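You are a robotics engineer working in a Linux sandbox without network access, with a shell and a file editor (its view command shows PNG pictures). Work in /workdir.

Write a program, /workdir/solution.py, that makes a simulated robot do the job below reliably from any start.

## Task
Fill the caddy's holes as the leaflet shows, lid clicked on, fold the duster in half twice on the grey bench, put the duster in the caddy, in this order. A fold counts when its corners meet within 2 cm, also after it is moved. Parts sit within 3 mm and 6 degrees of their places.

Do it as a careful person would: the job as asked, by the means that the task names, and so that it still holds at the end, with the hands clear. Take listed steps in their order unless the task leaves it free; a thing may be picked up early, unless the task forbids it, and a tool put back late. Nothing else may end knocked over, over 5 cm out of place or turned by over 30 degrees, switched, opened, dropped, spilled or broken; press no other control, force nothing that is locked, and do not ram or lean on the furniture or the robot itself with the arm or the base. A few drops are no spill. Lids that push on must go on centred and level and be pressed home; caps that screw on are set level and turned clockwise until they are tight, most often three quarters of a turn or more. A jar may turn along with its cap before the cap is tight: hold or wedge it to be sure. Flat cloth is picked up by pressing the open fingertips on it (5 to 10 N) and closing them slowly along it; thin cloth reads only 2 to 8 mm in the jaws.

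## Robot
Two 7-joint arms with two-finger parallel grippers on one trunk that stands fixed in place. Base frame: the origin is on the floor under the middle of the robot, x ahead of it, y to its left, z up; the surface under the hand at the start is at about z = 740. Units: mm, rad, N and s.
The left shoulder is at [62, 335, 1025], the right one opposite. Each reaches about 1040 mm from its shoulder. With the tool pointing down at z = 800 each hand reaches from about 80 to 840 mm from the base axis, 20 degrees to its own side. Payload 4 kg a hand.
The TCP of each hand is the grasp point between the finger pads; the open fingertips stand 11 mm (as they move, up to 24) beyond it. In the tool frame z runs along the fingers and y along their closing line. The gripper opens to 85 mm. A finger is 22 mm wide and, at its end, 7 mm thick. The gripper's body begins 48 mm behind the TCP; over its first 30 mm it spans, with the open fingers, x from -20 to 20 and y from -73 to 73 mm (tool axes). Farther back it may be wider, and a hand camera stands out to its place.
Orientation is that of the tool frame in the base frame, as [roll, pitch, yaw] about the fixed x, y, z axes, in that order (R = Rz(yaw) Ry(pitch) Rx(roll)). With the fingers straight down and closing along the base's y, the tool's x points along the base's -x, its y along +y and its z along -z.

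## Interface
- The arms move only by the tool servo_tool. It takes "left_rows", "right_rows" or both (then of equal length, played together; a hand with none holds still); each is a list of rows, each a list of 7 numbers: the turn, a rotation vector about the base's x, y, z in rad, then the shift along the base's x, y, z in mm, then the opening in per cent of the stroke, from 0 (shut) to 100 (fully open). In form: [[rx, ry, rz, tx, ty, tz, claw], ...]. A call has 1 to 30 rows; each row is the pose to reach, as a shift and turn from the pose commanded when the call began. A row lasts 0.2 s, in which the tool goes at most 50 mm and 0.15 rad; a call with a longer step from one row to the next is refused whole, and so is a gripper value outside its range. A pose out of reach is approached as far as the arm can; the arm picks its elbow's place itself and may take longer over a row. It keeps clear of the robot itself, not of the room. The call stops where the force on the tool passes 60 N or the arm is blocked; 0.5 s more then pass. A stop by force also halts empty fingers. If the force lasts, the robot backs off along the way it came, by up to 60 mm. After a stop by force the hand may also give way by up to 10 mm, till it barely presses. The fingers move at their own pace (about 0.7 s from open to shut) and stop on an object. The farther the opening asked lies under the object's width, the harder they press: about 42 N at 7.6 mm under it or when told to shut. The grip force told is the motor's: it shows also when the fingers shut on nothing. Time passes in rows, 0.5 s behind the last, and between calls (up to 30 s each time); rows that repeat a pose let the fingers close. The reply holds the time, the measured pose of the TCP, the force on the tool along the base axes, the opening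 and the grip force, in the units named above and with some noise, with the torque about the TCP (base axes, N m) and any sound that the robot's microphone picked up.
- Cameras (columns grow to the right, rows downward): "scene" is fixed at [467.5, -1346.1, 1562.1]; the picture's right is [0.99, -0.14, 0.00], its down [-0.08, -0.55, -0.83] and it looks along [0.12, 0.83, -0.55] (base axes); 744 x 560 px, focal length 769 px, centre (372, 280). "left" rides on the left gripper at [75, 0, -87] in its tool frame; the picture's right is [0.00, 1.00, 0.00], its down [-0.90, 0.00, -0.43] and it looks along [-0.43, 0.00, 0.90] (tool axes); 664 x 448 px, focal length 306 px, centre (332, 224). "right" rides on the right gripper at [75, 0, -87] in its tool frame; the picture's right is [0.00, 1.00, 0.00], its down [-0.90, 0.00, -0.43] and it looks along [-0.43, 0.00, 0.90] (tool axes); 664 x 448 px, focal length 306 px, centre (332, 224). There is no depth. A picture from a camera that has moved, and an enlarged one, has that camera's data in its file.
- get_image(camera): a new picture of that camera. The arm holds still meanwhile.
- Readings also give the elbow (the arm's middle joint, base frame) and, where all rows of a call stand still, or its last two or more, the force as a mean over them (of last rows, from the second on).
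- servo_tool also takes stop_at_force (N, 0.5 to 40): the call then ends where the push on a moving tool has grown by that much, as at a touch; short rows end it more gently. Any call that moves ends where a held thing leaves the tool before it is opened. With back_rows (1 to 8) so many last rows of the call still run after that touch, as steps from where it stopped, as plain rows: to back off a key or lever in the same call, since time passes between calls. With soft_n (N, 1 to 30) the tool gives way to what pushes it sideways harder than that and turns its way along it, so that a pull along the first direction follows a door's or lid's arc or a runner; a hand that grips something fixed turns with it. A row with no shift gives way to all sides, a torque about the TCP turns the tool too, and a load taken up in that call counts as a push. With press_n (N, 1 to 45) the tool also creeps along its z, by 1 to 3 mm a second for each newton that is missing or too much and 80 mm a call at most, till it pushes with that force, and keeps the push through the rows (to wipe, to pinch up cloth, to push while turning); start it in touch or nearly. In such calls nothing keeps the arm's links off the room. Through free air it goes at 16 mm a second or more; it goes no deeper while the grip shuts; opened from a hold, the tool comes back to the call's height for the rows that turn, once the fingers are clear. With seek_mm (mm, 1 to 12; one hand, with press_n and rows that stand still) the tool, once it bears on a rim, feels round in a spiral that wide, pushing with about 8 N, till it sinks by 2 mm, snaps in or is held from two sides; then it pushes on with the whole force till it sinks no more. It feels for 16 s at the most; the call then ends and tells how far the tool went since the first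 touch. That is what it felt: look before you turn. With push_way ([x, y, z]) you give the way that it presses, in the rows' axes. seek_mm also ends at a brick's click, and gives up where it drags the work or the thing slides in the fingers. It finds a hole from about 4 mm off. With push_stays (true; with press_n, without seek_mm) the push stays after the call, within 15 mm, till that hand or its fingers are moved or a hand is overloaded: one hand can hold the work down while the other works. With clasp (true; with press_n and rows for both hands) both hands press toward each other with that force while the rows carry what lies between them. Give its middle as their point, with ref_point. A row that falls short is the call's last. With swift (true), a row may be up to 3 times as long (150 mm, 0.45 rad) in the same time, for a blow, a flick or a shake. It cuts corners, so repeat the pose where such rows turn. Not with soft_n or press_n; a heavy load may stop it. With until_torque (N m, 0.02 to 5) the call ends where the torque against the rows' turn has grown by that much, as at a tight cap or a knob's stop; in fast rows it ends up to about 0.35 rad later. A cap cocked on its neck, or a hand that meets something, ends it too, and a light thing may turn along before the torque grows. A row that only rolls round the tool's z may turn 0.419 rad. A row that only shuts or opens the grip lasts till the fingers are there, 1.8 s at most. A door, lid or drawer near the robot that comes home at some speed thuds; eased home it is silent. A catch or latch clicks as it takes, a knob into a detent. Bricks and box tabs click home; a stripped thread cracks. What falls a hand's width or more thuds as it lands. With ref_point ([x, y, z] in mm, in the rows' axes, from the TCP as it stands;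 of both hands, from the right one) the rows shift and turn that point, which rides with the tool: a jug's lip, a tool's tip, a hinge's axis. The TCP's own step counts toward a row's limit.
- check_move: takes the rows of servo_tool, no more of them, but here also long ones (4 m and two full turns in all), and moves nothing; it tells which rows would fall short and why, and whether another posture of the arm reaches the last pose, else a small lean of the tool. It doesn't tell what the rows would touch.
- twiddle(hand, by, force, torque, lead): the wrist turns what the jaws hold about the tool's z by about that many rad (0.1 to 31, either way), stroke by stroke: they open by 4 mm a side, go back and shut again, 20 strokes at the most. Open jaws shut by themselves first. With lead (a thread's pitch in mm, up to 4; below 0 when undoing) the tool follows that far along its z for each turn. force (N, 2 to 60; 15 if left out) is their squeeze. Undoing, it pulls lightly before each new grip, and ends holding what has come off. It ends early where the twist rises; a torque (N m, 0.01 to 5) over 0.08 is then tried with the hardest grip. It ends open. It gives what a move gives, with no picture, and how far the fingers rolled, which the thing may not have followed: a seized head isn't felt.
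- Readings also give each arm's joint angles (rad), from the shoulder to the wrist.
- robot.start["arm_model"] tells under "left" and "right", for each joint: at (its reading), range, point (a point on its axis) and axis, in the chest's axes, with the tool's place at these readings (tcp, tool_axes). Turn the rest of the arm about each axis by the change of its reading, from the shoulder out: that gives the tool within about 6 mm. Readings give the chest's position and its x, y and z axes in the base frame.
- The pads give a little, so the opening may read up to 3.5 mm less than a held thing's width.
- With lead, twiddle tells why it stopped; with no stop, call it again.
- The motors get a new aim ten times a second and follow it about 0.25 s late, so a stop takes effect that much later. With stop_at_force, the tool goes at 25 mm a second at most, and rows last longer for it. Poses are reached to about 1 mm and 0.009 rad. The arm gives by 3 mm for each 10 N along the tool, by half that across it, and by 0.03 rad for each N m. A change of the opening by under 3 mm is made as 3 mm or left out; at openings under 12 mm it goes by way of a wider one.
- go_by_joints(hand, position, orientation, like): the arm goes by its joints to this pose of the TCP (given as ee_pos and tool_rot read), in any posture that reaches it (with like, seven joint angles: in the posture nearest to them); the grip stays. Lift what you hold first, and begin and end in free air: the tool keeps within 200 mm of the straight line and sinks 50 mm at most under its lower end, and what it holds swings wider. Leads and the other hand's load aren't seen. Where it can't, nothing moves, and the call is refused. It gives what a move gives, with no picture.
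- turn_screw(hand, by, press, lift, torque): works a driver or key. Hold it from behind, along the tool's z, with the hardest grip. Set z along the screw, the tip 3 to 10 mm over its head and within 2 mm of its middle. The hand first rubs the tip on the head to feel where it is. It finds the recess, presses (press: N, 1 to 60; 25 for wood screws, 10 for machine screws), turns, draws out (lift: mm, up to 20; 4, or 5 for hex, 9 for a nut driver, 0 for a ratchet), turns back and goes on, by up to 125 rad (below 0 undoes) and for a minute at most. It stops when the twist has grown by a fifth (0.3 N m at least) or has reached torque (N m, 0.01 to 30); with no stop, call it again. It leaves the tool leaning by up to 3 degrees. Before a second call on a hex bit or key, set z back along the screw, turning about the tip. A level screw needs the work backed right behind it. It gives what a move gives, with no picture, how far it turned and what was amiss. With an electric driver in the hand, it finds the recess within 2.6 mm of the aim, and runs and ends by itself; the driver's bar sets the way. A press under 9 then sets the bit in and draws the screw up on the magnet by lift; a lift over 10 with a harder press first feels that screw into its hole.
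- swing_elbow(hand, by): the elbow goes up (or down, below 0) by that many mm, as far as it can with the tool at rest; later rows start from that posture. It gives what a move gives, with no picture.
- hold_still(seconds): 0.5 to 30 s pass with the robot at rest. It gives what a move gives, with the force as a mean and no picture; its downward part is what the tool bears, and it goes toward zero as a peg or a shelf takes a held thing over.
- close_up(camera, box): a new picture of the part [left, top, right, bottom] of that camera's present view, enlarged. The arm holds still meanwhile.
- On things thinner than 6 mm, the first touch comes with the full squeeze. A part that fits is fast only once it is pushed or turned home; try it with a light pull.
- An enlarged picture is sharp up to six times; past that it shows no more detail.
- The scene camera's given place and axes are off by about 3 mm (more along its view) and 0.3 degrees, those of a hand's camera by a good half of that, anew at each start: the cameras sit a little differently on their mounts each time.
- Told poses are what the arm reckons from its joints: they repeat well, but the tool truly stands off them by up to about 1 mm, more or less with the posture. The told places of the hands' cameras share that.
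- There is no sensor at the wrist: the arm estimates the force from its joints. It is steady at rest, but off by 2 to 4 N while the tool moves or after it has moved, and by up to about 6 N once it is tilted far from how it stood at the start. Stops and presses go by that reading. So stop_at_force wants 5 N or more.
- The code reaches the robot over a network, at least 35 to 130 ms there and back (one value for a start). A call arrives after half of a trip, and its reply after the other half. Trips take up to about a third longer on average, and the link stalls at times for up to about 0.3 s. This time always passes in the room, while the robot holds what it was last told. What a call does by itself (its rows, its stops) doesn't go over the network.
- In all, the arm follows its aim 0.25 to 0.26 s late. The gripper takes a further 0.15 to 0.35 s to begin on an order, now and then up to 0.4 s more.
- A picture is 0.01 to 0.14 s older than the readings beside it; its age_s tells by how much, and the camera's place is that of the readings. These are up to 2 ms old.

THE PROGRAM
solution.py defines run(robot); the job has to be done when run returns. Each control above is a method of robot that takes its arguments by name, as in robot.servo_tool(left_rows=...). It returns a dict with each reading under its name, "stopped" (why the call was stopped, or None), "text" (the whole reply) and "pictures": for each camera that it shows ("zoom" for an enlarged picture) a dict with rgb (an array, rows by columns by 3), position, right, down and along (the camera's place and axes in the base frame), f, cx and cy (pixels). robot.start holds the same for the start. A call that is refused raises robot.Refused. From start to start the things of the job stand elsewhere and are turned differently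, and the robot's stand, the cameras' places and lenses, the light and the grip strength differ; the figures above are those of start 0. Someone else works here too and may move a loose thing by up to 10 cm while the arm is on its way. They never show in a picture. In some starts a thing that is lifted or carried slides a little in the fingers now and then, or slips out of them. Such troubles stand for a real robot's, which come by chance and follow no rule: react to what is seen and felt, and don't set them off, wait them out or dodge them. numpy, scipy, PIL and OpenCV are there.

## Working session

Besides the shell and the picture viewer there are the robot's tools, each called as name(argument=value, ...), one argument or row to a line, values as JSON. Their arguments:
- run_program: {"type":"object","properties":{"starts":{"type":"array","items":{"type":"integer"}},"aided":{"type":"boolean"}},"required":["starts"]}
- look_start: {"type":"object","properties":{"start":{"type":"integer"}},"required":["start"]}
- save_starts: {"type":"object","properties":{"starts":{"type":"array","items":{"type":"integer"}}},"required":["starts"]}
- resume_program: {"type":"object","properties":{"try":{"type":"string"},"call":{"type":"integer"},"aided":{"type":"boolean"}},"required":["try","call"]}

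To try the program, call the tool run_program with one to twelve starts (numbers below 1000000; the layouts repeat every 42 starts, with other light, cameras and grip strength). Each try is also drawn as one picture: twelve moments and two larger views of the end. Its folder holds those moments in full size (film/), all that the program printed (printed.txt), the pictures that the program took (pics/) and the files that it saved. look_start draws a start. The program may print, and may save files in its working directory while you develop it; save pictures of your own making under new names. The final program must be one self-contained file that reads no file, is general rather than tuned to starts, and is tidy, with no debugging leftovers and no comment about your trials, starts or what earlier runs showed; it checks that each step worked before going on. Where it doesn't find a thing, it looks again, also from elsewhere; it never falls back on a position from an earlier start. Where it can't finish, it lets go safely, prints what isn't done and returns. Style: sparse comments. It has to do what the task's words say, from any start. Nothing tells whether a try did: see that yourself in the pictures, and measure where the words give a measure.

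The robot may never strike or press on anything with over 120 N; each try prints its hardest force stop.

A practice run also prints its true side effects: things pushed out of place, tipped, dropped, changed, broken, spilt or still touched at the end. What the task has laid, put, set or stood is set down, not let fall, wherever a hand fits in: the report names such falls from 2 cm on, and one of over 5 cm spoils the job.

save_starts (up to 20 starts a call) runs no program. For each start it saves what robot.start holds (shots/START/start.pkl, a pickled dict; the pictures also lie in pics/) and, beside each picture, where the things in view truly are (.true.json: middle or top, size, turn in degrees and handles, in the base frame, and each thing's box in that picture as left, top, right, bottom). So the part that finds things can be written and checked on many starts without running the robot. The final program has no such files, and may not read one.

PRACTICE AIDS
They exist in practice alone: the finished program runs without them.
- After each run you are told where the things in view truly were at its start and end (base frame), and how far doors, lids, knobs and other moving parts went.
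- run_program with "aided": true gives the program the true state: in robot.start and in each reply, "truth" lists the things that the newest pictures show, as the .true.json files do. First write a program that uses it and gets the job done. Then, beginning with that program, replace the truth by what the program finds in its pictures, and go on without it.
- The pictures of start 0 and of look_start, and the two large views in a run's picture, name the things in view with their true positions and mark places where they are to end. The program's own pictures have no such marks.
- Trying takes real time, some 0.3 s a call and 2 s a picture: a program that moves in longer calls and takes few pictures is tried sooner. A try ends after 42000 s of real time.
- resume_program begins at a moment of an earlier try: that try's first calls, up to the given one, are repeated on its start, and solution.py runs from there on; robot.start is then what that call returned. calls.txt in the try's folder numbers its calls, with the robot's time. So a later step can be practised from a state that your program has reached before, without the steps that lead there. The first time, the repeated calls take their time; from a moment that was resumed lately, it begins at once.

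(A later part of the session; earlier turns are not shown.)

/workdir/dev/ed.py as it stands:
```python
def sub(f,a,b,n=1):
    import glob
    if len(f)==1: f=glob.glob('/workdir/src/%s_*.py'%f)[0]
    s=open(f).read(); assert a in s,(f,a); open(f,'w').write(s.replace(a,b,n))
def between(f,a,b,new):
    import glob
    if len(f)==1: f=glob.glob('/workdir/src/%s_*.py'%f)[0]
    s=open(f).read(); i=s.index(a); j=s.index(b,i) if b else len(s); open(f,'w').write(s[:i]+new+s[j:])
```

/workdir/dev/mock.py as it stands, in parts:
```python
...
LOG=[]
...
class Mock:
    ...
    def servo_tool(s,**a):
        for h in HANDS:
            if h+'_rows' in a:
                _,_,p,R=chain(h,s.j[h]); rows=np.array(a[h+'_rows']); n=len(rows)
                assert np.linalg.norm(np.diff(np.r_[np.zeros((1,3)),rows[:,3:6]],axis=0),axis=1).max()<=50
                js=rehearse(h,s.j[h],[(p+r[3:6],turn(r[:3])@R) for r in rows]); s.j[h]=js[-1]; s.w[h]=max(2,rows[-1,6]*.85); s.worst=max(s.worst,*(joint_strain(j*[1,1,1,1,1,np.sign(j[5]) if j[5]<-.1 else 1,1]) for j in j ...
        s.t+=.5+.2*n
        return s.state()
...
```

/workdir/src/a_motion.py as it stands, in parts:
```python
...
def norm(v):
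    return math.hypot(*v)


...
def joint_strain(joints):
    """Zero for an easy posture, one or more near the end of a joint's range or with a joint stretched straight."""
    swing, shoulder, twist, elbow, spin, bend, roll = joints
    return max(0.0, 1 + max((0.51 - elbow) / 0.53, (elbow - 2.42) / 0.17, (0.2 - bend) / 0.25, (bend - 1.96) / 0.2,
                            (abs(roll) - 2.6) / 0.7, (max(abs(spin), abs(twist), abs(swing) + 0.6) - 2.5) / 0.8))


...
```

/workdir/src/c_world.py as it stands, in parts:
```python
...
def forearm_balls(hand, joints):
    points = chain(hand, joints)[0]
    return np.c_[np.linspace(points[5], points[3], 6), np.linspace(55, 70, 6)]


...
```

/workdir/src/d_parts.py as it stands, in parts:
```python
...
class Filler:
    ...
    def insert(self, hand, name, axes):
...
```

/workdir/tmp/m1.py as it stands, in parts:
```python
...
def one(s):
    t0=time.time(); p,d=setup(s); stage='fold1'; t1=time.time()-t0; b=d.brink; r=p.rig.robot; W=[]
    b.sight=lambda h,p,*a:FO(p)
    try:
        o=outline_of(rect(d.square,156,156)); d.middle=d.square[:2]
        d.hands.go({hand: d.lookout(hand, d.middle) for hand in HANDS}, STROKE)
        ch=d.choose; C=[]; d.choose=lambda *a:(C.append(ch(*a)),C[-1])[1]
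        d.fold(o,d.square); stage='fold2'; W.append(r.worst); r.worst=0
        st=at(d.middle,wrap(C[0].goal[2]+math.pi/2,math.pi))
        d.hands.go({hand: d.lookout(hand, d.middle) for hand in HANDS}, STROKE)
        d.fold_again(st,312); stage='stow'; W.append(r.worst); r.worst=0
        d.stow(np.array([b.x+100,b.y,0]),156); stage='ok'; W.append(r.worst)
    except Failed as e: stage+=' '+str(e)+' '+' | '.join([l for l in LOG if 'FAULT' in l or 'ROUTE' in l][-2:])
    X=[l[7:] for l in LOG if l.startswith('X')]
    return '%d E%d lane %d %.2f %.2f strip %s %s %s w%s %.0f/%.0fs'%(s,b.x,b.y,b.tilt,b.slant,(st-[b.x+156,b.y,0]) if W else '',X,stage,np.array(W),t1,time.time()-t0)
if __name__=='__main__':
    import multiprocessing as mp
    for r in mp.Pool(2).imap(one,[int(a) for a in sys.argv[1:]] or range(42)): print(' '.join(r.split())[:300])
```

```bash
cd /workdir && python3 - <<'E'
import sys; sys.path.insert(0,'dev')
from ed import *
sub('dev/mock.py','s.worst=max(s.worst,*(joint_strain(j*[1,1,1,1,1,np.sign(j[5]) if j[5]<-.1 else 1,1]) for j in js))','''w,k=max((joint_strain(np.r_[j[:5],max(abs(j[5]),.3),j[6]]),k) for k,j in enumerate(js)); s.worst=max(s.worst,w)
                mast=min(np.linalg.norm(forearm_balls(h,j)[:,:2],axis=1).min() for j in js); sing=min(abs(j[5]) for j in js)
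                if w>1.35 or mast<93 or sing<0.12:
                    import traceback; st=[f'{f.name}:{f.lineno}' for f in traceback.extract_stack() if 'g_brink' in f.filename or 'h_duster' in f.filename][-2:]
                    LOG.append(f'HARD {h[0]} {w:.1f} m{mast:.0f} s{sing:.2f} {k}/{n} {js[k]} '+' '.join(st))''')
sub('tmp/m1.py',"print(' '.join(r.split())[:300])","print('\\n'.join(' '.join(l.split())[:200] for l in r.split('@')))")
sub('tmp/m1.py',"time.time()-t0)\n","time.time()-t0)+''.join('@  '+l for l in LOG if l.startswith('HARD') and len(sys.argv)>1)\n")
E
python3 tmp/m1.py 1 7 10 20 24 31 36| sed "s/'//g; s/0\.00/0/g"
```

```text
1 E215 lane 0 0.40 -0 strip [20. 0. 0.] [72 1.12, 1.59 right -0.30 [-0.5 0.9] 1.00] ok w[0.9 1.6 1.4] 0/1s
HARD l 1.6 m105 s0.59 10/15 [ 0.4 0.1 -0.8 2.1 -3. -0.9 0.2] turn_over:143 go:50
HARD r 1.6 m105 s0.59 10/15 [ 0.4 0.1 -0.8 2.1 -3. -0.9 0.2] turn_over:143 go:50
HARD l 1.6 m270 s0.88 11/15 [ 0.1 1. -0.7 1.5 -3. -1.3 0.8] lay_on:156 go:50
HARD r 1.6 m270 s0.88 11/15 [ 0.1 1. -0.7 1.5 -3. -1.3 0.8] lay_on:156 go:50
HARD l 1.6 m492 s1.27 17/18 [ 0.1 1. -0.7 1.3 -3. -1.5 0.8] fold_again:184 lay_on:157
HARD r 1.6 m492 s1.27 17/18 [ 0.1 1. -0.7 1.3 -3. -1.5 0.8] fold_again:184 lay_on:157
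HARD l 1.6 m387 s0.87 0/8 [ 0.1 1. -0.7 1.3 -3. -1.5 0.8] fold_again:180 side_by_side:78
HARD r 1.6 m387 s0.87 0/8 [ 0.1 1. -0.7 1.3 -3. -1.5 0.8] fold_again:180 side_by_side:78
HARD l 1.4 m175 s0.60 9/10 [-0.4 0.3 -0.9 2. -2.8 -0.9 0.9] stow:213 side_by_side:78
HARD r 1.4 m175 s0.61 9/10 [-0.4 0.3 -0.9 2. -2.8 -0.9 0.9] stow:213 side_by_side:78
HARD r 0.7 m318 s0.03 27/28 [ 0.6 0.6 0.3 2.4 -0.6 -0.2 -2.3] stow:226
HARD r 0.8 m182 s0.02 7/17 [ 0.8 0.6 0.5 2.4 -0.7 -0.2 -2.3] stow:227
7 E265 lane 0 0.40 -0 strip [20. 0. 0.] [72 1.57, 0.78 right 0.10 [-1. -0.3] 1.00] ok w[0.9 1.5 1.3] 0/1s
HARD l 1.5 m148 s0.57 10/15 [ 0.3 0.2 -0.8 2.1 -2.9 -0.9 0.3] turn_over:143 go:50
HARD r 1.5 m148 s0.57 10/15 [ 0.3 0.2 -0.8 2.1 -2.9 -0.9 0.3] turn_over:143 go:50
HARD l 1.5 m314 s0.93 11/15 [ 0.1 1.1 -0.7 1.3 -2.9 -1.4 0.8] lay_on:156 go:50
HARD r 1.5 m314 s0.93 11/15 [ 0.1 1.1 -0.7 1.3 -2.9 -1.4 0.8] lay_on:156 go:50
HARD l 1.5 m508 s1.42 17/18 [ 0.1 1.1 -0.7 1.1 -2.9 -1.7 0.8] fold_again:184 lay_on:157
HARD r 1.5 m508 s1.42 17/18 [ 0.1 1.1 -0.7 1.1 -2.9 -1.7 0.8] fold_again:184 lay_on:157
HARD l 1.5 m395 s0.88 0/8 [ 0.1 1.1 -0.7 1.1 -2.9 -1.7 0.8] fold_again:180 side_by_side:78
HARD r 1.5 m395 s0.88 0/8 [ 0.1 1.1 -0.7 1.1 -2.9 -1.7 0.8] fold_again:180 side_by_side:78
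HARD r 0.6 m500 s0.05 26/28 [-0.5 0.6 -0.2 2.1 0.3 0.3 -1.2] stow:226
10 E315 lane 0 0.45 -0 strip [20. 0. 0.] [60 0, 0.30 right -0 [ 1. -0.1] 1.00] ok w[0.5 1.4 1.6] 0/1s
HARD l 1.4 m183 s0.56 10/15 [ 0.2 0.3 -0.9 2. -2.8 -1. 0.4] turn_over:143 go:50
HARD r 1.4 m183 s0.56 10/15 [ 0.2 0.3 -0.9 2. -2.8 -1. 0.4] turn_over:143 go:50
HARD l 1.4 m357 s1.00 11/15 [ 0.1 1.1 -0.7 1.1 -2.8 -1.6 0.8] lay_on:156 go:50
HARD r 1.4 m357 s1.00 11/15 [ 0.1 1.1 -0.7 1.1 -2.8 -1.6 0.8] lay_on:156 go:50
HARD l 1.4 m513 s1.57 17/18 [ 0.2 1.2 -0.7 0.8 -2.8 -1.8 0.9] fold_again:184 lay_on:157
HARD r 1.4 m513 s1.57 17/18 [ 0.2 1.2 -0.7 0.8 -2.8 -1.8 0.9] fold_again:184 lay_on:157
HARD l 1.4 m401 s0.89 0/8 [ 0.2 1.2 -0.7 0.8 -2.8 -1.8 0.9] fold_again:180 side_by_side:78
HARD r 1.4 m401 s0.89 0/8 [ 0.2 1.2 -0.7 0.8 -2.8 -1.8 0.9] fold_again:180 side_by_side:78
HARD r 1.6 m623 s1.54 16/17 [-0.2 1.3 -0.7 0.2 0.7 1.9 1.6] stow:227
20 E365 lane 40 0.50 0.10 strip [20. 0. 0.] [60 0, 0.38 right -0 [ 1. -0.2] 1.00] ok w[1.3 1.5 1.4] 0/1s
HARD r 1.4 m217 s0.37 10/15 [ 0.2 0.4 -0.8 1.9 -2.8 -0.9 0.4] turn_over:143 go:50
HARD r 1.5 m392 s0.98 11/15 [ 0.2 1.2 -0.7 0.9 -2.9 -1.6 0.9] lay_on:156 go:50
HARD r 1.4 m501 s1.61 17/18 [ 0.3 1.3 -0.7 0.4 -2.8 -1.9 0.9] fold_again:184 lay_on:157
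HARD r 1.4 m397 s0.89 0/9 [ 0.3 1.3 -0.7 0.4 -2.8 -1.9 0.9] fold_again:180 side_by_side:78
HARD r 1.4 m555 s1.40 16/17 [ 0. 1.3 -0.7 0.3 0.6 1.7 1.1] stow:227
24 E365 lane 100 0.50 0.25 strip [20. 60. 0.] [72 1.57, 0.31 right -0 [1. 0.1] 1.00] ok w[1. 1.4 1.2] 0/1s
HARD r 0.6 m183 s0.10 2/4 [ 1.2 0.6 0.2 2.2 -1.3 -0.1 -1.3] turn_over:134 go:50
HARD r 0.6 m128 s0.08 3/15 [ 1.4 0.6 0.6 2.2 -1.2 0.2 -1.3] turn_over:143 go:50
HARD l 1.4 m516 s1.78 17/18 [ 0.2 1.3 -0.7 0.6 -2.5 -2. 1.1] fold_again:184 lay_on:157
HARD l 1.4 m415 s0.92 0/10 [ 0.2 1.3 -0.7 0.6 -2.5 -2. 1.1] fold_again:180 side_by_side:78
31 E265 lane 50 0.40 0.15 strip [20. 0. 0.] [72 1.27, 0.88 right -0 [ 0.9 -0.5] 1.00] ok w[0.9 1.8 1.3] 0/1s
HARD l 1.4 m150 s0.75 10/15 [ 0.2 0.2 -0.9 2.1 -2.8 -1.1 0.2] turn_over:143 go:50
HARD r 1.7 m149 s0.24 10/15 [ 0.5 0.2 -0.6 2.1 -3. -0.8 0.4] turn_over:143 go:50
HARD r 1.8 m307 s0.77 11/15 [ 0.2 1. -0.6 1.3 -3.1 -1.3 0.9] lay_on:156 go:50
HARD r 1.8 m492 s1.30 17/18 [ 0.2 1. -0.6 1.1 -3.1 -1.5 0.9] fold_again:184 lay_on:157
HARD r 1.8 m374 s0.86 0/9 [ 0.2 1. -0.6 1.1 -3.1 -1.5 0.9] fold_again:180 side_by_side:78
36 E315 lane -50 0.50 -0.15 strip [20. 0. 0.] [60 1.57, 0.12 left -0 [1. 0.1] -1.00] ok w[1. 1.7 1.3] 0/1s
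HARD l 1.6 m173 s0.21 10/15 [ 0.3 0.3 -0.7 2. -3. -0.8 0.5] turn_over:143 go:50
HARD l 1.7 m347 s0.83 11/15 [ 0.2 1.1 -0.6 1.1 -3.1 -1.4 0.9] lay_on:156 go:50
HARD l 1.7 m503 s1.45 17/18 [ 0.2 1.2 -0.6 0.8 -3. -1.7 0.9] fold_again:184 lay_on:157
HARD l 1.7 m380 s0.87 0/9 [ 0.2 1.2 -0.6 0.8 -3. -1.7 0.9] fold_again:180 side_by_side:78
```

```bash
cd /workdir && ls && wc -l src/*.py
```

```text
dev
pics
runs
shots
solution.py
src
start0
tmp
   305 src/a_motion.py
   374 src/b_vision.py
   369 src/c_world.py
   370 src/d_parts.py
    78 src/e_outline.py
   215 src/f_cloth.py
   175 src/g_brink.py
   227 src/h_duster.py
  2113 total
```

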